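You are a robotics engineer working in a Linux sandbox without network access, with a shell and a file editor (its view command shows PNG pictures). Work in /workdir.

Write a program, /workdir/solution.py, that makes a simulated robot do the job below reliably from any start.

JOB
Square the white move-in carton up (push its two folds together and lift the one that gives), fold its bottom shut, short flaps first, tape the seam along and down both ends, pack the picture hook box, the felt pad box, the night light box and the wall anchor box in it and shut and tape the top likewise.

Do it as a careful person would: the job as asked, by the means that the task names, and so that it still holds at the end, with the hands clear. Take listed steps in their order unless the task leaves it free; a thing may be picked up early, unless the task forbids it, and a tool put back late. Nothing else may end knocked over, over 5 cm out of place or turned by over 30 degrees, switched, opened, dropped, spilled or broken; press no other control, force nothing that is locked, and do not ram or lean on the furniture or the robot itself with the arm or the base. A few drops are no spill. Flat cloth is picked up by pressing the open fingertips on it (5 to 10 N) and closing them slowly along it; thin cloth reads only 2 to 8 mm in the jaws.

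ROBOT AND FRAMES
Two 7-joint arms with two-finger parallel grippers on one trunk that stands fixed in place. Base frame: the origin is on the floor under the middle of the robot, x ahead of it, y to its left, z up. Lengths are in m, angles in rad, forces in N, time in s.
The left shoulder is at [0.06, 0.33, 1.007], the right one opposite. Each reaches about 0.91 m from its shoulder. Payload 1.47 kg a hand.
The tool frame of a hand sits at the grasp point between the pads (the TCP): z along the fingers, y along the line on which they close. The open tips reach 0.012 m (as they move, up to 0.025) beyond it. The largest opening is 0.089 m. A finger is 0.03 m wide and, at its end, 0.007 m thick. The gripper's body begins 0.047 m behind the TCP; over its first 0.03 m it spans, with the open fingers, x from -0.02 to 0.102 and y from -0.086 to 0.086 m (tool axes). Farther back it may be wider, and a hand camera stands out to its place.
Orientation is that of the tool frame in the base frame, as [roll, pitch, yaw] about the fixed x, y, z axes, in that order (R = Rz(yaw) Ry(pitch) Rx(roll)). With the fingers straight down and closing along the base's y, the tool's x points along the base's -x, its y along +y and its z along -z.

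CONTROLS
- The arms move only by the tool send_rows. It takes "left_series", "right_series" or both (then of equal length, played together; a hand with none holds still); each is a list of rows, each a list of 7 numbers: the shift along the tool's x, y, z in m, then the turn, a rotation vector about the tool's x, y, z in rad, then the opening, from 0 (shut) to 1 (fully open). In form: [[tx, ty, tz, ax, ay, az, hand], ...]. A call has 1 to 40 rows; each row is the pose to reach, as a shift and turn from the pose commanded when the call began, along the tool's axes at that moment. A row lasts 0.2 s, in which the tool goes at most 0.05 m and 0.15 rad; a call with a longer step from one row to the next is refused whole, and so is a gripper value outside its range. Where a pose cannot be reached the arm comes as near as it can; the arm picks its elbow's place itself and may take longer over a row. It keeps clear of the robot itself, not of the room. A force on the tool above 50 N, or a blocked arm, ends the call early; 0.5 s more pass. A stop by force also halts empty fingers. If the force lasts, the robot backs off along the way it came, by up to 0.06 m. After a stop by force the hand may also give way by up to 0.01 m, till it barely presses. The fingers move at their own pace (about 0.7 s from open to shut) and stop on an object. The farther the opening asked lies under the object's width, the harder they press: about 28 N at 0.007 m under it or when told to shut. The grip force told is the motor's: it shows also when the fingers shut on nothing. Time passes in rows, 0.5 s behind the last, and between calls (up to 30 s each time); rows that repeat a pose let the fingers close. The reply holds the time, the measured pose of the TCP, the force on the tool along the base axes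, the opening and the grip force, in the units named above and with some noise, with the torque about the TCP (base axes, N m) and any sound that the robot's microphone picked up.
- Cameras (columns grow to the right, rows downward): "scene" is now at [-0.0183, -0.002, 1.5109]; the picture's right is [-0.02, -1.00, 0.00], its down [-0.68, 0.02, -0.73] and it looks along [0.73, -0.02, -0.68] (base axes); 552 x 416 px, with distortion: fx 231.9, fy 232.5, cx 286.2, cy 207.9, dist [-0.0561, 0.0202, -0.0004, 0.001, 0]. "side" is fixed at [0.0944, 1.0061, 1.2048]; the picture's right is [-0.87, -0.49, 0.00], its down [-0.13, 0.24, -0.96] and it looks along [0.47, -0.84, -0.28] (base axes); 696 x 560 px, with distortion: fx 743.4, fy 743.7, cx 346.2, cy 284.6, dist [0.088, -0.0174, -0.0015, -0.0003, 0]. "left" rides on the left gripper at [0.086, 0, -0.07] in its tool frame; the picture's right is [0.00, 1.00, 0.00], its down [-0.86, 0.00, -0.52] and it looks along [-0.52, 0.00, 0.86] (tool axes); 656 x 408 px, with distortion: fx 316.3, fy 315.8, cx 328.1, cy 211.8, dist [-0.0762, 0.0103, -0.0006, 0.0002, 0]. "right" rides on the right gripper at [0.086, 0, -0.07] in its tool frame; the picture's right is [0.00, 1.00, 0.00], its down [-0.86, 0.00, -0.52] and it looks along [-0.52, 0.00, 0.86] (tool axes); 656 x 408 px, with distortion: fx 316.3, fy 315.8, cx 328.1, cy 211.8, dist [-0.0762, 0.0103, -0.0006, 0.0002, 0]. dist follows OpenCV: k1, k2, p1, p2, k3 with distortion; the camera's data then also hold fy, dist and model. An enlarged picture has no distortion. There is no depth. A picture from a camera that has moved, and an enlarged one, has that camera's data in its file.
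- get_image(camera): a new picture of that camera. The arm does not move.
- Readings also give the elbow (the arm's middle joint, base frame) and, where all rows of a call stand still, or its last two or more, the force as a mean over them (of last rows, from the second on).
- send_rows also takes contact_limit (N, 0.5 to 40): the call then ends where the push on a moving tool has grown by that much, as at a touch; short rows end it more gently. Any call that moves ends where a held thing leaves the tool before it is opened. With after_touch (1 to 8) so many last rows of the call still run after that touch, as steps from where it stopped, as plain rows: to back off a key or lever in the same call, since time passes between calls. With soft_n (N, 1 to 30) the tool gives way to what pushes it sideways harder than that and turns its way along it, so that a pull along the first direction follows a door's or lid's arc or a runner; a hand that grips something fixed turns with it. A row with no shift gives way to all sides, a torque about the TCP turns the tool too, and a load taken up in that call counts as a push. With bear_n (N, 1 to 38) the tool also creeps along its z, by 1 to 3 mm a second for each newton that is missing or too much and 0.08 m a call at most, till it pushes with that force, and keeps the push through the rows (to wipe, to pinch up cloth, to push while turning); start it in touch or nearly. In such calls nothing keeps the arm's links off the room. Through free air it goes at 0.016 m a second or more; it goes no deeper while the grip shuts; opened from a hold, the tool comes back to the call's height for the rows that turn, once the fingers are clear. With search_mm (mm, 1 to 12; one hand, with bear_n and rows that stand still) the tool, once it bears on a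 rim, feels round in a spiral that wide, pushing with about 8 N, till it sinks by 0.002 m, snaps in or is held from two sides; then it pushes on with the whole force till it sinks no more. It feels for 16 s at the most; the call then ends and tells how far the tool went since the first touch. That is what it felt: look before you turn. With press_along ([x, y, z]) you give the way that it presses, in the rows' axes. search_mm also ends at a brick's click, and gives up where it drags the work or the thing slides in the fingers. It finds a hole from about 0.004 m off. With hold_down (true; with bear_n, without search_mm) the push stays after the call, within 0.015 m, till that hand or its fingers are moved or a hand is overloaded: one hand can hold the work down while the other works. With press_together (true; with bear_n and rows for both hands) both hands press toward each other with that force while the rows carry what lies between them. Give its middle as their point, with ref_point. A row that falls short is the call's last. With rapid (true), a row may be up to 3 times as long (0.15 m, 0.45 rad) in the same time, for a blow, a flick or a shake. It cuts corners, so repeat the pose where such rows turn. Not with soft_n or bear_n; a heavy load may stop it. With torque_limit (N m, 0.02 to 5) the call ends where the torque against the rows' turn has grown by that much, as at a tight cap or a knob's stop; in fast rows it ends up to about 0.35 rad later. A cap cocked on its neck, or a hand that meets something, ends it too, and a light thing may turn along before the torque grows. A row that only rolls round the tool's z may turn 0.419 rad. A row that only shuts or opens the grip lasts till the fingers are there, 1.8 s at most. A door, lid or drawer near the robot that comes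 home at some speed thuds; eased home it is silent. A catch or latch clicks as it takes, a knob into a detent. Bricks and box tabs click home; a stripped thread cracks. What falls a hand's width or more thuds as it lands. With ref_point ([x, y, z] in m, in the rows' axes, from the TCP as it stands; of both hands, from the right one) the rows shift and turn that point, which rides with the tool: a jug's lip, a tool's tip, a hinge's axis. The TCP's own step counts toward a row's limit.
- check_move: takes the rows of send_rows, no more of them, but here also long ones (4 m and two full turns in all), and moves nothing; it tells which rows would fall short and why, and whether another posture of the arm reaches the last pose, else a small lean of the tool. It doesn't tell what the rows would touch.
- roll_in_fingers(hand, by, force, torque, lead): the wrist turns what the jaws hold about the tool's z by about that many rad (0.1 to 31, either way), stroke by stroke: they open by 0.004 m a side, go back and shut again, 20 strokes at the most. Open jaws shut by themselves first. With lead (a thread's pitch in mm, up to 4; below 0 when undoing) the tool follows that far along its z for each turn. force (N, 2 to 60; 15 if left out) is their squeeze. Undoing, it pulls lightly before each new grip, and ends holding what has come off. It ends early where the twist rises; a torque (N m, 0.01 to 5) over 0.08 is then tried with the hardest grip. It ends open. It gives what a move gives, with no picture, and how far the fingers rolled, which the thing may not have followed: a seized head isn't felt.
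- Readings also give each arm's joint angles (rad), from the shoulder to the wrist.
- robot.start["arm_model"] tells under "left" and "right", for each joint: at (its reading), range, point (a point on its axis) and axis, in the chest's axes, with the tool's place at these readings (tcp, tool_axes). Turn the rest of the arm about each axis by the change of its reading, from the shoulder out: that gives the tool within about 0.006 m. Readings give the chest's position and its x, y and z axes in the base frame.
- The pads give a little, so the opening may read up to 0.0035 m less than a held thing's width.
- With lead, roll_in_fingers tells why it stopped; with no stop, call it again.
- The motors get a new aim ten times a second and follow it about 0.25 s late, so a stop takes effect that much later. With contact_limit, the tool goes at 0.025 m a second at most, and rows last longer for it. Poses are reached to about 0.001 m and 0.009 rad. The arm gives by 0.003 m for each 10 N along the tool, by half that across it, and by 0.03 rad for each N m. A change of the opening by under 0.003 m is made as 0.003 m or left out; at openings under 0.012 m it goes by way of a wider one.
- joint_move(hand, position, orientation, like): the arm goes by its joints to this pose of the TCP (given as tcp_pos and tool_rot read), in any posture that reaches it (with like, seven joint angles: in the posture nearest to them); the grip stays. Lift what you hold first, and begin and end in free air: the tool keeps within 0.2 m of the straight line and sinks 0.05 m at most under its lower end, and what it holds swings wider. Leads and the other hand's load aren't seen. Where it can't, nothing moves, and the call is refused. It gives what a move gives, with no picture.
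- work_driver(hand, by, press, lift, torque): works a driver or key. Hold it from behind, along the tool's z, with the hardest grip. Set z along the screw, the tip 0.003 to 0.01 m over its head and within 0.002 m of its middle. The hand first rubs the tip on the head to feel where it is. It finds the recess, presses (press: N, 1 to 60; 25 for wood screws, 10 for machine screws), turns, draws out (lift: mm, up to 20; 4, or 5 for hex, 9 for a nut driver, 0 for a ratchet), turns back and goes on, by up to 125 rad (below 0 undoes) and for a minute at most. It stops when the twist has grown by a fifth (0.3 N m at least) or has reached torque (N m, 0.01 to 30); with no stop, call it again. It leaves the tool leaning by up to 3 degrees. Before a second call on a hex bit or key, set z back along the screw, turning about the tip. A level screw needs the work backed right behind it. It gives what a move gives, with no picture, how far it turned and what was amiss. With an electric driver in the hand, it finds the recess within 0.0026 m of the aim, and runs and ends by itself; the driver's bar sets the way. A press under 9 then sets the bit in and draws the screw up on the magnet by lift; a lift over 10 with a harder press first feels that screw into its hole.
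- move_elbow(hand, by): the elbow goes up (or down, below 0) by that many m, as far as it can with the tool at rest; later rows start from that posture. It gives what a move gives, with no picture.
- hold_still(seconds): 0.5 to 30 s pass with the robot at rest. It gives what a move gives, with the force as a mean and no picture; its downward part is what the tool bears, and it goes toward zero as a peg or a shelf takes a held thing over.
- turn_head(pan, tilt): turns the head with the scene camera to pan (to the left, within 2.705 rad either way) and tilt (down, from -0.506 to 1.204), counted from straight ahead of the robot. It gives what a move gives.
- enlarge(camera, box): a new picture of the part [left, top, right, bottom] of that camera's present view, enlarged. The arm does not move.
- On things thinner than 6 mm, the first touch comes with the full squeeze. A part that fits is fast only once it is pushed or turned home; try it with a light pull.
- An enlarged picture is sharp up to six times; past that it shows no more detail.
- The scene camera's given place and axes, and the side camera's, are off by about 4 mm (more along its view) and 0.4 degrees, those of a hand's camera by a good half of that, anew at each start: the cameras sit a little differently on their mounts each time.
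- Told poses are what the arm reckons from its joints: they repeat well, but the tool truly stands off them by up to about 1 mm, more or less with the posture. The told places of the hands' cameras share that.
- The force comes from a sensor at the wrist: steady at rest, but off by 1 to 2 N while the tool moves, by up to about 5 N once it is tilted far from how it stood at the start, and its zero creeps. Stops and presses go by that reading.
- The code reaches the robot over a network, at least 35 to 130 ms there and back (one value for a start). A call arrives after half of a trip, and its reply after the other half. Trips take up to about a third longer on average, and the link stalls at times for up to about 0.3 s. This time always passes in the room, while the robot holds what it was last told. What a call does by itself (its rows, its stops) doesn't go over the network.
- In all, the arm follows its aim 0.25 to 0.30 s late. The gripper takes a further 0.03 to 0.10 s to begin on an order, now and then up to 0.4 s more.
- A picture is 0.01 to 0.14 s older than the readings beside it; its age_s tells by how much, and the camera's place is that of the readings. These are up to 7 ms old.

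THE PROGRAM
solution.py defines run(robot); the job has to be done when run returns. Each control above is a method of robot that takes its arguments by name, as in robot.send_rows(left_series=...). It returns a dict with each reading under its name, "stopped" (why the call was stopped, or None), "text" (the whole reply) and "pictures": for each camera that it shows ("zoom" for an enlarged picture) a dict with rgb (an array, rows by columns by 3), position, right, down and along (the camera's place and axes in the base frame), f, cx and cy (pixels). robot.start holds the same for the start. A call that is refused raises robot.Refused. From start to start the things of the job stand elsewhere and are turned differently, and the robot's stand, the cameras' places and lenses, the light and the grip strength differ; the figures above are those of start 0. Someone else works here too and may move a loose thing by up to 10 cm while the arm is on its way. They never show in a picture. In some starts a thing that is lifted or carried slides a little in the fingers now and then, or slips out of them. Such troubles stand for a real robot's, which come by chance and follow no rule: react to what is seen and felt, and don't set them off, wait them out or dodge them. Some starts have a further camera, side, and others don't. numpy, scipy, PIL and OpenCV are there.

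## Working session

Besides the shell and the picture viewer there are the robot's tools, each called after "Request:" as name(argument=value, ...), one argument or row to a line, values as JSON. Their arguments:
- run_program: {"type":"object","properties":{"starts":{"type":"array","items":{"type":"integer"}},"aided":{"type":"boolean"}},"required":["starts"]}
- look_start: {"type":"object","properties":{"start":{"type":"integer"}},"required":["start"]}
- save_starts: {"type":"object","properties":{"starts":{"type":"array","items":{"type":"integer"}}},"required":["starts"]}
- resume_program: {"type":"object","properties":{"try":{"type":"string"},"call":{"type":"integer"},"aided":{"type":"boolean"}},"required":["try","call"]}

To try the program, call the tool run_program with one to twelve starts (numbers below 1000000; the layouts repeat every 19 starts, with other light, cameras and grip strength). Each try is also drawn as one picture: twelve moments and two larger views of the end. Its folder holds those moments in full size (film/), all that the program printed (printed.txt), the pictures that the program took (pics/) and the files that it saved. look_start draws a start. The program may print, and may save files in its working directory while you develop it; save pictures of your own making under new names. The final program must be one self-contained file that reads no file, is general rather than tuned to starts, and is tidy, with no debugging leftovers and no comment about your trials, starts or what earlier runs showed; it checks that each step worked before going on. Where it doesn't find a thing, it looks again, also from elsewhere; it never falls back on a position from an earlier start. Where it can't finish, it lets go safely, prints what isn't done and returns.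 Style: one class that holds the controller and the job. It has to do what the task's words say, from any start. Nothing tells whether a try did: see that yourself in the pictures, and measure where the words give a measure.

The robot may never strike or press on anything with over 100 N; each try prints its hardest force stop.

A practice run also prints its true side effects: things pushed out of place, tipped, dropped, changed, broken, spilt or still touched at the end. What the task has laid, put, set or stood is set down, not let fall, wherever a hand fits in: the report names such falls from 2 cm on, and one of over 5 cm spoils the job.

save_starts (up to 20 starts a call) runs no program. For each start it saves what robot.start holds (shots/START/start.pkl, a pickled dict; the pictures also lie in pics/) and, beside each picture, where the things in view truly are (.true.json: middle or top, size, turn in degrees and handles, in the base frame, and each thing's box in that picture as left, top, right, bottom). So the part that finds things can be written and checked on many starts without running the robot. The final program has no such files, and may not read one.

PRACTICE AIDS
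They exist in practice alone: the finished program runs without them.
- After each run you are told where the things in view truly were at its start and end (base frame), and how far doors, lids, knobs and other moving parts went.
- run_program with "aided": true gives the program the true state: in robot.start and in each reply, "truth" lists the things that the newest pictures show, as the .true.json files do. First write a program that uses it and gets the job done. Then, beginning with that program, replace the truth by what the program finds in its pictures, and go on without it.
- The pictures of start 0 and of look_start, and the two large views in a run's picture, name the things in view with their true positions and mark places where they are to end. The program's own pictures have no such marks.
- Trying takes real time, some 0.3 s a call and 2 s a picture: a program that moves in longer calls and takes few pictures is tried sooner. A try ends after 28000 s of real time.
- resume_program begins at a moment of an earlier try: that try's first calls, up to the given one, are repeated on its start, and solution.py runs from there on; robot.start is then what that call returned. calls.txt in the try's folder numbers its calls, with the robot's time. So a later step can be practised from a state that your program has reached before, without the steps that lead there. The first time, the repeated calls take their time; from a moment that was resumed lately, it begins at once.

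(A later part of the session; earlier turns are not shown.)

```bash
cd /workdir && ls runs/067_start7 && tail -5 runs/067_start7/printed.txt | cut -c1-700 && cat src/a_head.py
```

```text
calls.txt
film
film.png
grid.pkl
log.txt
pics
printed.txt
solution.py
state_end.pkl
state_x0.pkl
"""Square up a flat carton, tape its bottom, pack four small boxes and tape its top."""
import contextlib
import math
import re
from collections import namedtuple
from functools import partial

import cv2
import numpy as np
from scipy.optimize import least_squares
from scipy.spatial.transform import Rotation

HANDS = ("left", "right")
SIDES = {"left": 1, "right": -1}
UP = np.array([0.0, 0.0, 1.0])
AHEAD = np.array([1.0, 0.0, 0.0])
TABLE = 0.74
LEFT_HALF, RIGHT_HALF = np.array([0.68, 0.14, TABLE]), np.array([0.68, -0.48, TABLE])

# The carton: walls between their creases, card and flaps.
LENGTH, WIDTH, HEIGHT, CARD, FLAP = 0.22, 0.15, 0.102, 0.0035, 0.075
SHORT_HINGE = HEIGHT / 2 - 0.004          # above the walls' middle
FLAT = (LENGTH + WIDTH, HEIGHT + 2 * FLAP)
FLAT_TOP = TABLE + 0.008
ON_FLAPS = TABLE + FLAP + HEIGHT / 2      # height of the walls' middle, bottom up
ON_END = TABLE + (LENGTH + CARD) / 2      # the same, standing on an end
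UPRIGHT = TABLE + (HEIGHT + CARD) / 2     # the same, standing on its bottom

# How its upper flaps may stand: the left, the near, the right and the far one, in degrees inward.
ALL_UP, SHUT = (0, 0, 0, 0), (None,) * 4
LONG_UP, SHORT_UP, AJAR = (0, None, 0, None), (None, 0, None, 0), (45, None, 45, None)
SPREAD = {"left": -35, "right": -85}      # beyond where the long flaps rest while the carton is packed

# The boxes in packing order, with the colours of their lids. They go into two stacks across the seam.
Box = namedtuple("Box", "name length width height label stripe")
BOXES = (
    Box("picture hook box", 0.082, 0.052, 0.034, "yellow", "black"),
    Box("felt pad box", 0.084, 0.048, 0.028, "green", "white"),
    Box("night light box", 0.078, 0.056, 0.038, "azure", "yellow"),
    Box("wall anchor box", 0.080, 0.050, 0.033, "red", "white"),
)
BOARD = TABLE + 0.009                     # what they lie on at first
FLOOR = TABLE + 0.009                     # of the upright carton
STACKS = ((0.032, 26), (-0.043, 0))       # near edge along the seam, and the lean that clears the end wall
BOX_PITCH = 20                            # of the fingers, which keeps the camera above the carton's rim

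# The tape gun lying on its side; x runs from the middle of its roll toward its tip.
GUN = namedtuple("Tool", "name")("tape gun")
GUN_GRIP = np.array([-0.083, -0.0255, TABLE + 0.036])
GUN_PITCH = 20                            # of the fingers, whose pads then cover more of the handle
GUN_RIM = np.array([0.106, -0.064, TABLE + 0.001])   # what it leans on when it is tilted
ROLLER = np.array([0.108, -0.0595, TABLE + 0.030])
ROLLER_RADIUS = 0.0125
ROLL_LEVER = 0.062                        # from the pads to the part of the roll that the hand camera sees
TAPE_END = 0.066                          # how far the tape goes down an end wall
NEAR_LEAN = 63                            # of the gun at the near wall, which it then meets almost end on

OPEN = 0.089
FAST, EASY, SLOW = 0.04, 0.012, 0.004     # metres a row
SHOULDERS = {"left": np.array([0.06, 0.33, 1.007]), "right": np.array([0.06, -0.33, 1.007])}
PARKED = {"left": np.array([0.30, 0.47, 1.08]), "right": np.array([0.30, -0.56, 1.08])}
LEAST_TWIST = {"left": -225.0, "right": -170.0}
HAND_CORNERS = np.array([(x, y * side, z) for side in (-1, 1) for x, y, z in (
    (0.0, 0.09, -0.055), (0.108, 0.02, -0.068), (-0.058, 0.02, -0.122), (-0.038, 0.051, -0.15))])
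SIGHT_DOUBT = np.array([0.006] * 3 + [0.007] * 3)    # of the scene camera's place and axes

MAP_CORNER, MAP_CELL, MAP_SHAPE = np.array([0.25, -0.9]), 0.004, (220, 380)

Pose = namedtuple("Pose", "at axes gap", defaults=(None,))
Place = namedtuple("Place", "x y yaw")
Shape = namedtuple("Shape", "base rise flaps", defaults=((),))


class Trouble(Exception):
    """A step has not worked."""


class OutOfReach(Trouble):
    """An arm has fallen short of its pose."""


def sin(degrees):
    return math.sin(math.radians(degrees))


def cos(degrees):
    return math.cos(math.radians(degrees))


def wrap(degrees, period=360.0):
    return (degrees + period / 2) % period - period / 2


def unit(vector):
    return np.asarray(vector, float) / np.linalg.norm(vector)


def heading(degrees):
    return np.array([cos(degrees), sin(degrees), 0.0])


def bearing(vector):
    return math.degrees(math.atan2(vector[1], vector[0]))


def point(place, along=0.0, across=0.0, z=0.0):
    """A point given in the frame of a thing on the table; z is its height above the floor."""
    c, s = cos(place.yaw), sin(place.yaw)
    return np.array([place.x + along * c - across * s, place.y + along * s + across * c, z])


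def between(start, end, share):
    return Place(*(a + (b - a) * share for a, b in zip(start, end)))


def apart(one, other):
    return math.hypot(one.x - other.x, one.y - other.y)


def frame(z, x):
    """Tool axes with the fingers along z and the camera toward x."""
    z = unit(z)
    x = unit(x - z * (x @ z))
    y = np.array([z[1] * x[2] - z[2] * x[1], z[2] * x[0] - z[0] * x[2], z[0] * x[1] - z[1] * x[0]])
    return np.column_stack([x, y, z])


def leaning(toward, degrees, camera):
    """Tool axes with the fingers down and the wrist leaning toward a direction."""
    return frame(-UP * cos(degrees) - toward * sin(degrees), camera)


def finger_reach(gap):
    """How far the fingertips stand beyond the TCP at this opening."""
    return math.sqrt(0.055 ** 2 - (gap / 2 - 0.009) ** 2) - 0.0298


def tips_at(at, axes, gap=0.0):
    """The pose that has the middle between the fingertips at this point."""
    return Pose(at - axes[:, 2] * finger_reach(gap), axes, gap)


def touching(at, normal, axes, gap=0.0):
    """The pose whose fingertips just touch the face that has this point and normal."""
    depth = 0.014 * abs(axes[:, 0] @ normal) + (gap / 2 + 0.007) * abs(axes[:, 1] @ normal)
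    return tips_at(at + normal * depth, axes, gap)


def shifted(pose, by):
    return pose._replace(at=pose.at + by)


def joined(outer, inner):
    """A pose that is given in the frame of another, in the frame that holds that one."""
    return Pose(outer.at + outer.axes @ inner.at, outer.axes @ inner.axes, inner.gap)


def inverse(pose):
    return Pose(-pose.axes.T @ pose.at, pose.axes.T, pose.gap)


def lying_pose(place, z=0.0):
    return Pose(point(place, z=z), frame(UP, heading(place.yaw)))


def swing_twist(axes):
    """Split tool axes into the tilt from straight down and the camera's heading."""
    z = axes[:, 2]
    level = math.hypot(z[0], z[1])
    swing = np.array([z[1], -z[0], 0.0]) * (math.atan2(level, -z[2]) / max(level, 1e-9))
    return swing, bearing(Rotation.from_rotvec(-swing).apply(axes[:, 0]))


def from_swing_twist(swing, twist):
    return Rotation.from_rotvec(swing).as_matrix() @ frame(-UP, heading(twist))


def turn_between(one, other):
    return Rotation.from_matrix(one.T @ other).as_rotvec()


def spare_reach(hand, pose):
    """How far the wrist stays inside the range of its arm, neither stretched nor folded."""
    z = pose.axes[:, 2]
    offset = pose.at - 0.247 * z - SHOULDERS[hand]
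    axial = offset @ z
    span = np.hypot(axial, np.sqrt(np.maximum((offset ** 2).sum(-1) - axial ** 2, 0.0)) - 0.076)
    return np.minimum(0.645 - span, span - 0.125)


def within_reach(hand, pose):
    """A pose in free air, drawn toward the shoulder as far as the arm needs."""
    back = unit((SHOULDERS[hand] - pose.at) * [1, 1, 0])
    for distance in np.arange(0.0, 0.2, 0.005):
        if spare_reach(hand, shifted(pose, back * distance)) > 0.012:
            return shifted(pose, back * distance)
    return pose


def spare_room(carton, pose):
    """How far a hand stays from the upright carton and its spread flaps."""
    corners = pose.at + HAND_CORNERS @ pose.axes.T
    along, across = local(carton, corners)
    side = WIDTH / 2 + np.interp(corners[:, 2], [UPRIGHT + HEIGHT / 2, UPRIGHT + HEIGHT / 2 + FLAP], [0.003, 0.035])
    return np.max([abs(along) - LENGTH / 2, abs(across) - side, corners[:, 2] - TABLE - HEIGHT - FLAP], axis=0).min()


def corrected(picture, error):
    """The picture with its camera shifted and turned."""
    turn = Rotation.from_rotvec(error[3:])
    return dict(picture, position=picture["position"] + error[:3],
                **{key: turn.apply(picture[key]) for key in ("right", "down", "along")})


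def project(picture, points):
    """Pixels (column, row) of points in the base frame."""
    offset = np.asarray(points, float) - np.asarray(picture["position"])
    depth = np.maximum(offset @ np.asarray(picture["along"]), 1e-3)
    x = np.clip(offset @ np.asarray(picture["right"]) / depth, -2.0, 2.0)
    y = np.clip(offset @ np.asarray(picture["down"]) / depth, -2.0, 2.0)
    if picture.get("dist") is not None:
        k1, k2, p1, p2, k3 = picture["dist"]
        r = x * x + y * y
        bulge = 1 + r * (k1 + r * (k2 + r * k3))
        x, y = (x * bulge + 2 * p1 * x * y + p2 * (r + 2 * x * x),
                y * bulge + 2 * p2 * x * y + p1 * (r + 2 * y * y))
    return np.stack([picture["cx"] + picture["f"] * x,
                     picture["cy"] + (picture.get("fy") or picture["f"]) * y], -1)


def sample(image, pixels, border=cv2.BORDER_REPLICATE):
    pixels = np.atleast_2d(pixels).astype(np.float32)
    grid = pixels if pixels.ndim == 3 else pixels[None]
    values = cv2.remap(image, grid[..., 0], grid[..., 1], cv2.INTER_LINEAR, borderMode=border)
    return values if pixels.ndim == 3 else values[0]


def placed(place, points):
    """Points of a thing's own frame in the base frame."""
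    c, s = cos(place.yaw), sin(place.yaw)
    return np.asarray(points) @ np.array([[c, s, 0], [-s, c, 0], [0, 0, 1]]) + [place.x, place.y, 0]


def local(place, points):
    """Points of the base frame along and across a thing."""
    offset = points - point(place)
    return offset @ heading(place.yaw), offset @ heading(place.yaw + 90)


def lattice(xs, ys, z):
    x, y = np.meshgrid(xs, ys, indexing="ij")
    return np.stack([x, y, np.full_like(x, z)], -1)


def patch(back, front, right, left):
    """Points that fill a rectangle in a thing's own frame."""
    along, across = (np.linspace(a, b, 2 + int((b - a) / 0.03)) for a, b in ((back, front), (right, left)))
    return lattice(along, across, 0.0).reshape(-1, 3)


MAP = lattice(*(MAP_CORNER[i] + MAP_CELL * np.arange(MAP_SHAPE[i]) for i in range(2)), 0.0)


def plan_view(picture, z):
    """The picture as a map of the level plane at height z; black where it is not seen."""
    return sample(picture["rgb"], project(picture, MAP + z * UP), cv2.BORDER_CONSTANT)


def colours(rgb):
    """Masks of the colours that tell the things apart."""
    r, g, b = np.moveaxis(np.log(rgb.astype(np.float32) + 8), -1, 0)
    seen = rgb.max(-1) > 0
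    return {
        "blue": (b - r > 0.22) & (b - g > 0.05),
        "azure": (b - r > 0.6) & (b - g > 0.22) & (b > math.log(90)),
        "white": (abs(b - r) < 0.22) & (abs(g - r) < 0.15) & (g > math.log(105)),
        "red": (r - g > 0.6) & (g - b < 0.25),
        "orange": (r - b > 0.75) & (g - b > 0.3) & (r - g > 0.28),
        "yellow": (g - b > 0.6) & (r - g < 0.28),
        "green": (g - r > 0.22) & (g - b > 0.1),
        "black": seen & (rgb.max(-1) < 75),
        "seen": seen,
    }


def best_match(layers, stencil, radius, yaws):
    """Place and score of the best match of a stencil, which gives one weight map a layer."""
    cells = np.arange(-round(radius / MAP_CELL), round(radius / MAP_CELL) + 1) * MAP_CELL
    x, y = np.meshgrid(cells, cells, indexing="ij")
    best = (-np.inf, None)
    for yaw in yaws:
        weights = stencil(x * cos(yaw) + y * sin(yaw), y * cos(yaw) - x * sin(yaw))
        shares = [cv2.filter2D(layer.astype(np.float32), -1, np.float32(weight / weight.sum()),
                               borderType=cv2.BORDER_CONSTANT) for layer, weight in zip(layers, weights)]
        score = np.prod(np.maximum(shares, 0.0), axis=0) ** (1 / len(layers))
        cell = np.unravel_index(score.argmax(), score.shape)
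        if score[cell] > best[0]:
            best = (float(score[cell]), Place(*(MAP_CORNER + MAP_CELL * np.array(cell)), float(yaw)))
    return best[1], best[0]


def outline(corners, closed=True):
    corners = [np.asarray(corner, float) for corner in corners]
    return list(zip(corners, corners[1:] + corners[:1] * closed))


def rectangle(length, width, z):
    return outline([(a * length / 2, b * width / 2, z) for a, b in ((1, 1), (-1, 1), (-1, -1), (1, -1))])


def circle(radius, z):
    return outline([heading(angle) * radius + UP * z for angle in range(0, 360, 15)])


FLAT_EDGES = rectangle(*FLAT, FLAT_TOP)
ROLL_EDGES = circle(0.054, TABLE + 0.055) + circle(0.0365, TABLE + 0.055)
GUN_EDGES = ROLL_EDGES + [
    (np.array([-0.185, side, z]), np.array([-0.065, side, z])) for side, z in ((-0.0375, TABLE + 0.04), (-0.0135, TABLE + 0.02))]
GUN_HOLD = Pose(GUN_GRIP, leaning(-AHEAD, GUN_PITCH, AHEAD), 0.0)
GUN_PADS = Pose(GUN_GRIP, frame(heading(90), AHEAD))


def block(length, width, height, foot=TABLE):
    return Shape(np.array([corner for corner, _ in rectangle(length, width, foot)]), UP * height)


def tube(angle):
    """The carton on its side with its end walls raised by this angle, in the frame of the flat."""
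    fold = np.array([-FLAT[0] / 2, -FLAT[1] / 2, TABLE + CARD / 2])
    wall = np.array([WIDTH * cos(angle), 0.0, WIDTH * sin(angle) + CARD])
    return Shape(fold + [0 * AHEAD, LENGTH * AHEAD, LENGTH * AHEAD + wall, wall], np.array([0.0, FLAT[1], 0.0]))


def standing(middle, angles, shear=0):
    """The carton with its walls' middle at this height and those upper flaps that have an angle."""
    base, rise, _ = block(LENGTH + CARD, WIDTH + CARD, middle + HEIGHT / 2 - TABLE)
    base[:, 0] += base[:, 1] * sin(shear)
    flaps = [(a + 0.005 * unit(b - a), b - 0.005 * unit(b - a), FLAP * (UP * cos(angle) - unit((a + b) * [1, 1, 0]) * sin(angle)))
             for (a, b), angle in zip(outline(base + rise), angles) if angle is not None]
    return Shape(base, rise, flaps)


def seen_edges(picture, place, shape):
    """The edges of those faces of a prism that look toward the camera, and the outlines of its flaps."""
    def keyed(lines):
        return {tuple(np.round(a + b, 4)): (a, b) for a, b in lines}

    base, rise, flaps = shape
    eye = np.array([*local(place, np.asarray(picture["position"])), picture["position"][2]])
    edges = {}
    for face in [base, base + rise] + [np.array([a, b, b + rise, a + rise]) for a, b in outline(base)]:
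        normal = unit(np.cross(face[1] - face[0], face[2] - face[1]))
        normal *= np.sign(normal @ (face.mean(0) - base.mean(0) - rise / 2))
        if normal @ unit(eye - face.mean(0)) > 0.08:
            edges.update(keyed(outline(face)))
    for a, b, flap in flaps:
        edges.pop(*keyed([(a, b)]), None)
        edges.update(keyed(outline([a, a + flap, b + flap, b], closed=False)))
    return list(edges.values())


def fit_edges(picture, edges, guess, shift, turn):
    """Slide and turn a thing's edges onto those in the picture: its place and the share that is seen."""
    points, directions = [], []
    spacing = sum(np.linalg.norm(b - a) for a, b in edges) / 130
    for a, b in edges:
        count = max(1, round(np.linalg.norm(b - a) / spacing))
        points += [a + (b - a) * (i + 0.5) / count for i in range(count)]
        directions += [unit(b - a)] * count
    points, directions = np.array(points), np.array(directions)
    size = np.sqrt((points[:, :2] ** 2).sum(1).mean())
    metres = np.linalg.norm(placed(guess, points.mean(0)) - picture["position"]) / picture["f"]
    image = np.log(picture["rgb"].astype(np.float32) + 25)

    def contrast(view, place, offsets, across):
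        pixels = project(picture, placed(place, points)[None] + offsets[:, None])
        tangent = project(picture, placed(place, points + 0.001 * directions)) - project(picture, placed(place, points))
        normal = tangent[:, ::-1] * [1, -1] * across / (np.linalg.norm(tangent, axis=1, keepdims=True) + 1e-9)
        jump = np.linalg.norm(sample(view, pixels + normal) - sample(view, pixels - normal), axis=-1)
        return jump / (jump + 0.25)

    step = max(min(shift / 5, size / 22), 0.8 * metres)
    leads = [guess]
    while True:
        across = max(1.2, step / metres)
        view = cv2.GaussianBlur(image, (0, 0), 0.6 * across)
        span = np.arange(-round(shift / step), round(shift / step) + 1) * step
        offsets = lattice(span, span, 0.0).reshape(-1, 3)
        yaw_step = math.degrees(step / size)
        found = []
        for lead in leads:
            trials = []
            for k in range(-round(turn / yaw_step), round(turn / yaw_step) + 1):
                trial = lead._replace(yaw=lead.yaw + k * yaw_step)
                scores = contrast(view, trial, offsets, across).mean(1)
                trials += [(scores[i], Place(trial.x + offsets[i, 0], trial.y + offsets[i, 1], trial.yaw))
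                           for i in np.argsort(scores)[-12:]]
            found += trials
        leads = []
        for _, place in sorted(found, reverse=True):
            if len(leads) < 4 and all(apart(place, other) + size * abs(math.radians(place.yaw - other.yaw))
                                      > 2.5 * step for other in leads):
                leads.append(place)
        if step < 0.6 * metres:
            seen = contrast(view, leads[0], np.zeros((1, 3)), 1.5) > 0.25
            return leads[0], float(seen.mean())
        shift, turn, step = step, yaw_step * (turn > 0), step / 2
```

```bash
cd /workdir && cat src/b_ctrl.py src/c_see.py
```

```text
class CartonJob:
    """The two arms, the cameras and the steps of the job."""

    def __init__(self, robot):
        self.robot = robot
        self.reply = robot.start
        self.aim = {hand: self.pose(hand) for hand in HANDS}
        self.zero = {hand: np.zeros(3) for hand in HANDS}
        self.held = {hand: None for hand in HANDS}
        self.sounds = ""
        self.sight_error, self.sightings = np.zeros(6), []
        self.overview = self.clearance = self.table_edge = None
        self.carton = self.flaps = self.bottom_near = self.gun = self.gun_home = self.first_roll = None
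        self.middle, self.top_folded = ON_FLAPS, False
        self.gun_hold, self.box_grip = GUN_HOLD, None

    # Moving the arms

    def call(self, control, **arguments):
        reply = getattr(self.robot, control)(**arguments)
        if "left_tcp_pos" in reply:
            self.reply = reply
        self.sounds += " ".join(line for line in reply["text"].splitlines() if line.startswith("heard"))
        return reply

    def pose(self, hand):
        axes = Rotation.from_euler("xyz", self.reply[f"{hand}_tool_rot"]).as_matrix()
        return Pose(np.array(self.reply[f"{hand}_tcp_pos"]), axes, self.reply[f"{hand}_width"])

    def tare(self, *hands):
        for hand in hands:
            self.zero[hand] = np.array(self.reply[f"{hand}_ft_force"])

    def force(self, hand):
        """The force that the hand exerts, counted from its last taring."""
        return self.zero[hand] - self.reply[f"{hand}_ft_force"]

    def wait(self, seconds):
        self.call("hold_still", seconds=seconds)

    def rows(self, paths, speed, turn):
        """Cut the hands' paths into rows that are played together."""
        rows, last = [], {hand: self.aim[hand] for hand in paths}
        for poses in zip(*paths.values()):
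            goal = {hand: pose._replace(gap=last[hand].gap) if pose.gap is None else pose
                    for hand, pose in zip(paths, poses)}
            turns = {hand: turn_between(last[hand].axes, goal[hand].axes) for hand in paths}
            count = math.ceil(max(max(np.linalg.norm(goal[hand].at - last[hand].at) / speed,
                                      np.linalg.norm(turns[hand]) / turn, 1.0) for hand in paths))
            for share in np.arange(1, count + 1) / count:
                rows.append({hand: Pose(last[hand].at + (goal[hand].at - last[hand].at) * share,
                                        last[hand].axes @ Rotation.from_rotvec(turns[hand] * share).as_matrix(),
                                        goal[hand].gap) for hand in paths})
            last = goal
        return rows

    def send(self, rows, **options):
        """One call of send_rows; returns why it ended early, if it did."""
        series = {}
        for hand in rows[0]:
            start = self.aim[hand]
            series[f"{hand}_series"] = [
                [*map(float, start.axes.T @ (row[hand].at - start.at)),
                 *map(float, turn_between(start.axes, row[hand].axes)),
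                 float(np.clip(row[hand].gap / OPEN, 0.0, 1.0))] for row in rows]
        reply = self.call("send_rows", **series, **options)
        self.aim.update(rows[-1])
        reason = reply["stopped"] or next((line for line in reply["text"].splitlines() if "out of reach" in line), None)
        if reason:
            for hand in HANDS if reply["stopped"] else rows[0]:
                self.aim[hand] = self.pose(hand)._replace(gap=self.aim[hand].gap)
        for hand, thing in self.held.items():
            if thing and (self.pose(hand).gap < 0.005 or self.reply[f"{hand}_finger_force"] < 2.0):
                self.held[hand] = None
                raise Trouble(f"the {thing.name} has slipped out of the {hand} hand")
        return reason

    def move(self, paths, speed=FAST, turn=0.12):
        """Take each hand of paths through its poses, all in step."""
        rows, shortfalls = self.rows(paths, speed, turn), 0
        while rows:
            batch = rows[:min(40, int(2.8 / turn))]
            reason = self.send(batch)
            if not reason:
                rows = rows[len(batch):]
                continue
            done = int(re.search(r"row (\d+)", reason + " row 1").group(1))
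            if "out of reach" in reason:
                shortfalls += 1
                if shortfalls > 8 or any(np.linalg.norm(self.aim[hand].at - goal.at) > 0.012
                                         or np.linalg.norm(turn_between(self.aim[hand].axes, goal.axes)) > 0.06
                                         for hand, goal in batch[done - 1].items()):
                    raise OutOfReach(reason)
            elif "left the tool" in reason:
                done = min(done, len(rows) - 1)
            else:
                raise Trouble(reason)
            rows = self.rows({hand: [row[hand] for row in rows[done:]] for hand in paths}, speed * 1.01, turn * 1.01)

    def go(self, hand, *poses, speed=FAST, turn=0.12):
        self.move({hand: poses}, speed, turn)

    def nudge(self, hand, by, speed=EASY):
        self.go(hand, shifted(self.aim[hand], by), speed=speed)

    def grip(self, hand, gap):
        """Open or shut the jaws where they are; returns the opening reached."""
        self.go(hand, self.aim[hand]._replace(gap=gap))
        return self.pose(hand).gap

    def touch(self, hand, by, newtons=2.0):
        """Move until the hand meets something; returns whether it did."""
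        rows = self.rows({hand: [shifted(self.aim[hand], by)]}, 0.002, 0.1)[:40]
        return bool(self.send(rows, contact_limit=newtons))

    def press(self, hand, direction, newtons, limit, give=0.0008):
        """Push on by short steps, which leave the other hand's hold alone; returns whether the force is reached."""
        gone = 0.0
        for _ in range(20):
            missing = newtons - self.force(hand) @ direction
            if abs(missing) < 0.2 * newtons:
                return True
            step = float(np.clip(missing * give, -0.006, 0.006))
            gone += step
            if gone > limit:
                break
            self.nudge(hand, direction * step, SLOW)
        return False

    def hold_down(self, hand, newtons, give=0.0008):
        if not self.press(hand, -UP, newtons, 0.022, give):
            raise Trouble(f"the {hand} hand finds nothing firm to press on")

    def way(self, hand, goal, height):
        """A way through free air, no lower than height, that keeps the wrist within its turn."""
        start = self.aim[hand]
        (swing, twist), (goal_swing, goal_twist) = swing_twist(start.axes), swing_twist(goal.axes)
        wound = bearing(start.at - SHOULDERS[hand]) + SIDES[hand] * math.degrees(self.reply[f"{hand}_joint angles"][6])
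        twist = wound + wrap(twist - wound)
        goal_twist = LEAST_TWIST[hand] + (goal_twist - LEAST_TWIST[hand]) % 360
        begin, end = (pose.at + UP * max(0.0, height - pose.at[2]) for pose in (start, goal))
        poses = [within_reach(hand, Pose(begin + (end - begin) * share,
                                         from_swing_twist(swing + (goal_swing - swing) * share,
                                                          twist + (goal_twist - twist) * share), goal.gap))
                 for share in np.linspace(0, 1, 7)]
        return [poses[0]._replace(gap=start.gap)] + poses[1:] + [within_reach(hand, goal)]

    def travel(self, goals, height):
        """Take hands through free air to their goals; an arm that gets stuck goes by its joints."""
        try:
            self.move({hand: self.way(hand, goal, height) for hand, goal in goals.items()})
        except OutOfReach:
            for hand, goal in goals.items():
                above = self.way(hand, goal, height)[-2]
                try:
                    self.call("joint_move", hand=hand, position=above.at.tolist(), like=self.posture(hand, above),
                              orientation=Rotation.from_matrix(above.axes).as_euler("xyz").tolist())
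                except self.robot.Refused as refusal:
                    raise Trouble(f"the {hand} arm finds no way: {refusal}") from refusal
                self.aim[hand] = self.pose(hand)._replace(gap=self.aim[hand].gap)
                self.go(hand, above, within_reach(hand, goal))

    @staticmethod
    def posture(hand, pose):
        """Joint angles with the elbow up and the wrist unwound, near this pose."""
        azimuth = bearing(pose.at - SHOULDERS[hand])
        twist = wrap(swing_twist(pose.axes)[1] - azimuth)
        return [-SIDES[hand] * math.radians(azimuth), 0.0, 0.0, 1.8, 0.0, 1.3, SIDES[hand] * math.radians(twist)]

    def park(self, *hands, height=1.06):
        self.travel({hand: Pose(PARKED[hand], frame(-UP, AHEAD)) for hand in hands}, height)

    # Looking

    def picture(self, control, **arguments):
        picture = dict(next(iter(self.call(control, **arguments)["pictures"].values())))
        return corrected(picture, self.sight_error) if arguments["camera"] == "scene" else picture

    def correct_sight(self, seen, true):
        """Correct the scene camera by a point that it has seen and a hand camera has measured from nearby."""
        def misfit(error):
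            camera = corrected(self.overview, error - self.sight_error)
            return np.hstack([(project(camera, spot) - pixel) / 0.35 for pixel, spot in self.sightings] + [error / SIGHT_DOUBT])

        self.sightings.append((project(self.overview, seen), true))
        error = least_squares(misfit, self.sight_error).x
        self.overview, self.sight_error = corrected(self.overview, error - self.sight_error), error

    def look_around(self):
        self.overview = self.picture("get_image", camera="scene")
        return self.overview

    def look_at(self, spot, radius):
        """An enlarged picture of the scene camera."""
        rows, columns = self.overview["rgb"].shape[:2]
        half = self.overview["f"] * radius / ((spot - self.overview["position"]) @ self.overview["along"])
        half = np.minimum([half, half * rows / columns], [columns / 2, rows / 2])
        middle = np.clip(project(self.overview, spot), half, [columns, rows] - half)
        return self.picture("enlarge", camera="scene", box=[int(v) for v in (*(middle - half), *(middle + half))])

    def views(self, hand, spot):
        """Pictures of the table: from the head, first round this spot, and then from a hand held over it."""
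        yield self.look_at(spot, 0.4)
        self.park(*HANDS)
        yield self.look_around()
        for half in (LEFT_HALF, RIGHT_HALF):
            yield self.look_at(half, 0.45)
        self.travel({hand: Pose(np.array([0.45, spot[1], 1.1]), leaning(-AHEAD, 45, AHEAD), OPEN)}, 1.06)
        picture = self.picture("get_image", camera=hand)
        self.park(hand)
        yield picture

    def find_flat(self):
        """The flat carton; its yaw points from the fold that stays down to the fold that lifts."""
        def stencil(along, across):
            outside = np.maximum(abs(along) - FLAT[0] / 2, abs(across) - FLAT[1] / 2)
            return outside < 0, (outside >= 0) & (outside < 0.02)

        for view in self.views("right", (LEFT_HALF + 2 * RIGHT_HALF) / 3):
            masks = colours(plan_view(view, FLAT_TOP))
            rough, score = best_match([masks["white"], masks["blue"]], stencil, 0.26, range(-180, 0, 4))
            if score < 0.7:
                continue
            picture = self.look_at(point(rough, z=FLAT_TOP), 0.32)
            flat, seen = fit_edges(picture, FLAT_EDGES, rough, 0.02, 5)
            if seen < 0.6:
                continue
            grey = picture["rgb"].mean(-1).astype(np.float32)
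            slots = []
            for side in (-1, 1):
                strip = lattice(side * (LENGTH - WIDTH) / 2 + np.linspace(-0.008, 0.008, 17),
                                np.r_[-0.115:-0.06:0.005, 0.065:0.12:0.005], FLAT_TOP)
                shade = np.median(sample(grey, project(picture, placed(flat, strip))), axis=1)
                slots.append(shade.min() / shade.max())
            return flat if slots[0] < slots[1] else flat._replace(yaw=flat.yaw + 180)
        raise Trouble("the flat carton is not to be seen")

    def fit_flat(self, guess):
        """The flat carton where it should be, or else wherever it has got to."""
        picture = self.look_at(point(guess, z=FLAT_TOP), 0.32)
        flat, seen = fit_edges(picture, FLAT_EDGES, guess, 0.025, 6)
        return flat if seen > 0.6 else self.find_flat()

    def find_shape(self, guess, shapes):
        """Which of these shapes the carton has, and its place: near the guess, or wherever it has got to."""
        fits = []
        middle = placed(guess, np.mean([shape.base.mean(0) + shape.rise / 2 for shape in shapes.values()], axis=0))
        for shift, turn, handicap in ((0.02, 8, 0.0), (0.12, 24, 0.08)):
            picture = self.look_at(middle, 0.24 + shift)
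            for name, shape in shapes.items():
                place, seen = fit_edges(picture, seen_edges(picture, guess, shape), guess, shift, turn)
                fits.append((seen - handicap, name, place))
            seen, name, place = max(fits, key=lambda fit: fit[0])
            if seen > 0.8:
                break
        if seen < 0.58:
            raise Trouble("the carton does not stand as it should")
        return name, place

    def find_tube(self):
        """Look at the carton on its side; returns how far its end walls are raised."""
        angle, self.carton = self.find_shape(self.carton, {angle: tube(angle) for angle in (2, 15, 30, 45, 60, 74, 86)})
        return angle

    def find_carton(self, middle, *flaps, shears=(0,)):
        """Look where the standing carton is now; its upper flaps stand at one of these sets of angles."""
        shapes = {(angles, shear): standing(middle, angles, shear) for angles in flaps for shear in shears}
        (self.flaps, _), self.carton = self.find_shape(self.carton, shapes)
        return self.carton

    def find_open_tube(self):
        return self.find_carton(ON_FLAPS, ALL_UP, shears=range(-12, 13, 4))

    def find_box(self, box):
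        """A box by the colours of its lid, wherever it lies outside the carton."""
        def stencil(along, across):
            outside = np.maximum(abs(along) - box.length / 2, abs(across) - box.width / 2)
            stripe = across > 0.27 * box.width
            return (outside < 0) & ~stripe, (outside < 0) & stripe, (outside > 0.004) & (outside < 0.016)

        def match(picture):
            masks = colours(plan_view(picture, BOARD + box.height))
            along, across = local(self.carton, MAP)
            label = masks[box.label] & ((abs(along) > LENGTH / 2) | (abs(across) > WIDTH / 2))
            return best_match([label, masks[box.stripe], ~label], stencil, 0.07, range(-180, 180, 6))

        for view in self.views("left", LEFT_HALF):
            rough, score = match(view)
            if score > 0.35:
                picture = self.look_at(point(rough, z=BOARD + box.height), 0.15)
                rough, score = match(picture)
                place, seen = max((self.fit_box(picture, box, rough._replace(yaw=rough.yaw + turn), 0.026)
                                   for turn in (0, 90)), key=lambda fit: fit[1])
                if score > 0.5 and seen > 0.7:
                    return place
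        raise Trouble(f"the {box.name} is not to be seen")

    @staticmethod
    def fit_box(picture, box, guess, shift):
        shapes = [block(box.length, box.width, box.height, foot) for foot in (BOARD, TABLE)]
        return max((fit_edges(picture, seen_edges(picture, guess, shape), guess, shift, 12) for shape in shapes),
                   key=lambda fit: fit[1])

    def find_gun(self):
        """The middle of the gun's roll, and the way that its tip points."""
        def stencil(along, across):
            radius = np.hypot(along, across)
            handle = (abs(along + 0.125) < 0.055) & (abs(across - GUN_GRIP[1]) < 0.012)
            return radius < 0.03, (radius > 0.038) & (radius < 0.052), handle

        for view in self.views("right", RIGHT_HALF):
            masks = colours(plan_view(view, TABLE + 0.05))
            rough, score = best_match([masks["red"], masks["orange"], masks["red"]], stencil, 0.2, range(-180, 180, 6))
            gun = self.fit_gun(rough) if score > 0.6 else None
            if gun:
                return gun
        raise Trouble("the tape gun is not to be seen")

    def fit_gun(self, guess):
        gun, seen = fit_edges(self.look_at(point(guess, -0.05, z=TABLE + 0.04), 0.2), GUN_EDGES, guess, 0.015, 8)
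        return gun if seen > 0.55 else None

    def find_roll(self):
        """Where the hand camera sees the held gun's roll, in the plane of the pads."""
        seen_from = inverse(joined(joined(self.pose("right"), inverse(GUN_HOLD)), GUN_PADS))
        picture = self.picture("get_image", camera="right")
        picture.update({key: seen_from.axes @ picture[key] for key in ("right", "down", "along")},
                       position=seen_from.at + seen_from.axes @ picture["position"])
        edges = [(np.array(edge) - GUN_PADS.at) @ GUN_PADS.axes for edge in ROLL_EDGES if edge[0][0] < 0.0]
        roll, seen = fit_edges(picture, edges, Place(0.0, 0.0, 0.0), 0.018, 0)
        if seen < 0.5:
            raise Trouble("the tape gun hangs askew in the hand")
        return roll

    def check_hold(self):
        """Allow for how far the gun has slid and turned between the pads since it was taken."""
        roll = self.find_roll()
        slip = Place(roll.x - self.first_roll.x, 0.0, math.degrees((roll.y - self.first_roll.y) / ROLL_LEVER))
        self.gun_hold = joined(joined(GUN_PADS, inverse(lying_pose(slip))), joined(inverse(GUN_PADS), GUN_HOLD))
        self.note('slip', P(slip))

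    def map_table(self, flat=None):
        """Chart the table's front edge and how far each spot lies from anything but the flat carton."""
        view = plan_view(self.look_around(), TABLE)
        masks = colours(view)
        bare = masks["blue"] & ~masks["azure"]
        if flat:
            light = np.where(bare, view[..., 2], 0)[:, abs(MAP[0, :, 1] + 0.15) < 0.4]
            rows = np.percentile(light, 70, axis=1)
            self.table_edge = MAP[np.argmax(rows > 0.75 * np.median(light[light > 0])), 0, 0]
            along, across = local(flat, MAP)
            bare |= (abs(along) < FLAT[0] / 2 + 0.014) & (abs(across) < FLAT[1] / 2 + 0.014)
        taken = ~bare & (MAP[..., 0] > self.table_edge + 0.015)
        taken = cv2.morphologyEx(np.uint8(taken), cv2.MORPH_OPEN, np.ones((8, 8), np.uint8))
        along, across = local(self.gun, MAP)
        taken[np.hypot(along, across) < 0.056] = 1
        taken[(along > -0.19) & (along < 0.12) & (abs(across - GUN_GRIP[1]) < 0.015)] = 1
        self.clearance = MAP_CELL * (cv2.distanceTransform(1 - taken, cv2.DIST_L2, 5)
                                     - cv2.distanceTransform(taken, cv2.DIST_L2, 5))

    def room(self, points):
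        """How far the nearest of each set of points stays from other things."""
        return sample(self.clearance, ((points[..., :2] - MAP_CORNER) / MAP_CELL)[..., ::-1]).min(-1)

    def best_spot(self, wish, yaws, zones, foot, poses, swept=None):
        """The place near wish with room in its zones, the table under its foot and its poses in reach."""
        grid = lattice(np.arange(0.42, 0.76, 0.01), wish.y + np.arange(-0.25, 0.25, 0.01), 0.0).reshape(-1, 3)
        best = (-np.inf, wish)
        for yaw in yaws:
            origin = Place(0.0, 0.0, yaw)
            margins = [self.room(grid[:, None] + placed(origin, zones)),
                       grid[:, 0] + placed(origin, foot)[:, 0].min() - self.table_edge]
            margins += [spare_reach(hand, shifted(pose, grid)) for hand, pose in poses(origin)]
            for share in (0.25, 0.5, 0.75) if swept is not None else ():
                passing = grid[:, None] * share + placed(between(wish, origin, share), swept)
                margins.append(self.room(passing) + 0.012)
            score = (np.minimum(np.min(margins, axis=0), 0.015) * 30 + np.minimum(margins, 0.03).sum(0)
                     - np.linalg.norm(grid - point(wish), axis=1) - 0.002 * abs(yaw - wish.yaw))
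            if score.max() > best[0]:
                best = (score.max(), Place(*grid[score.argmax(), :2], yaw))
        return best[1]
```

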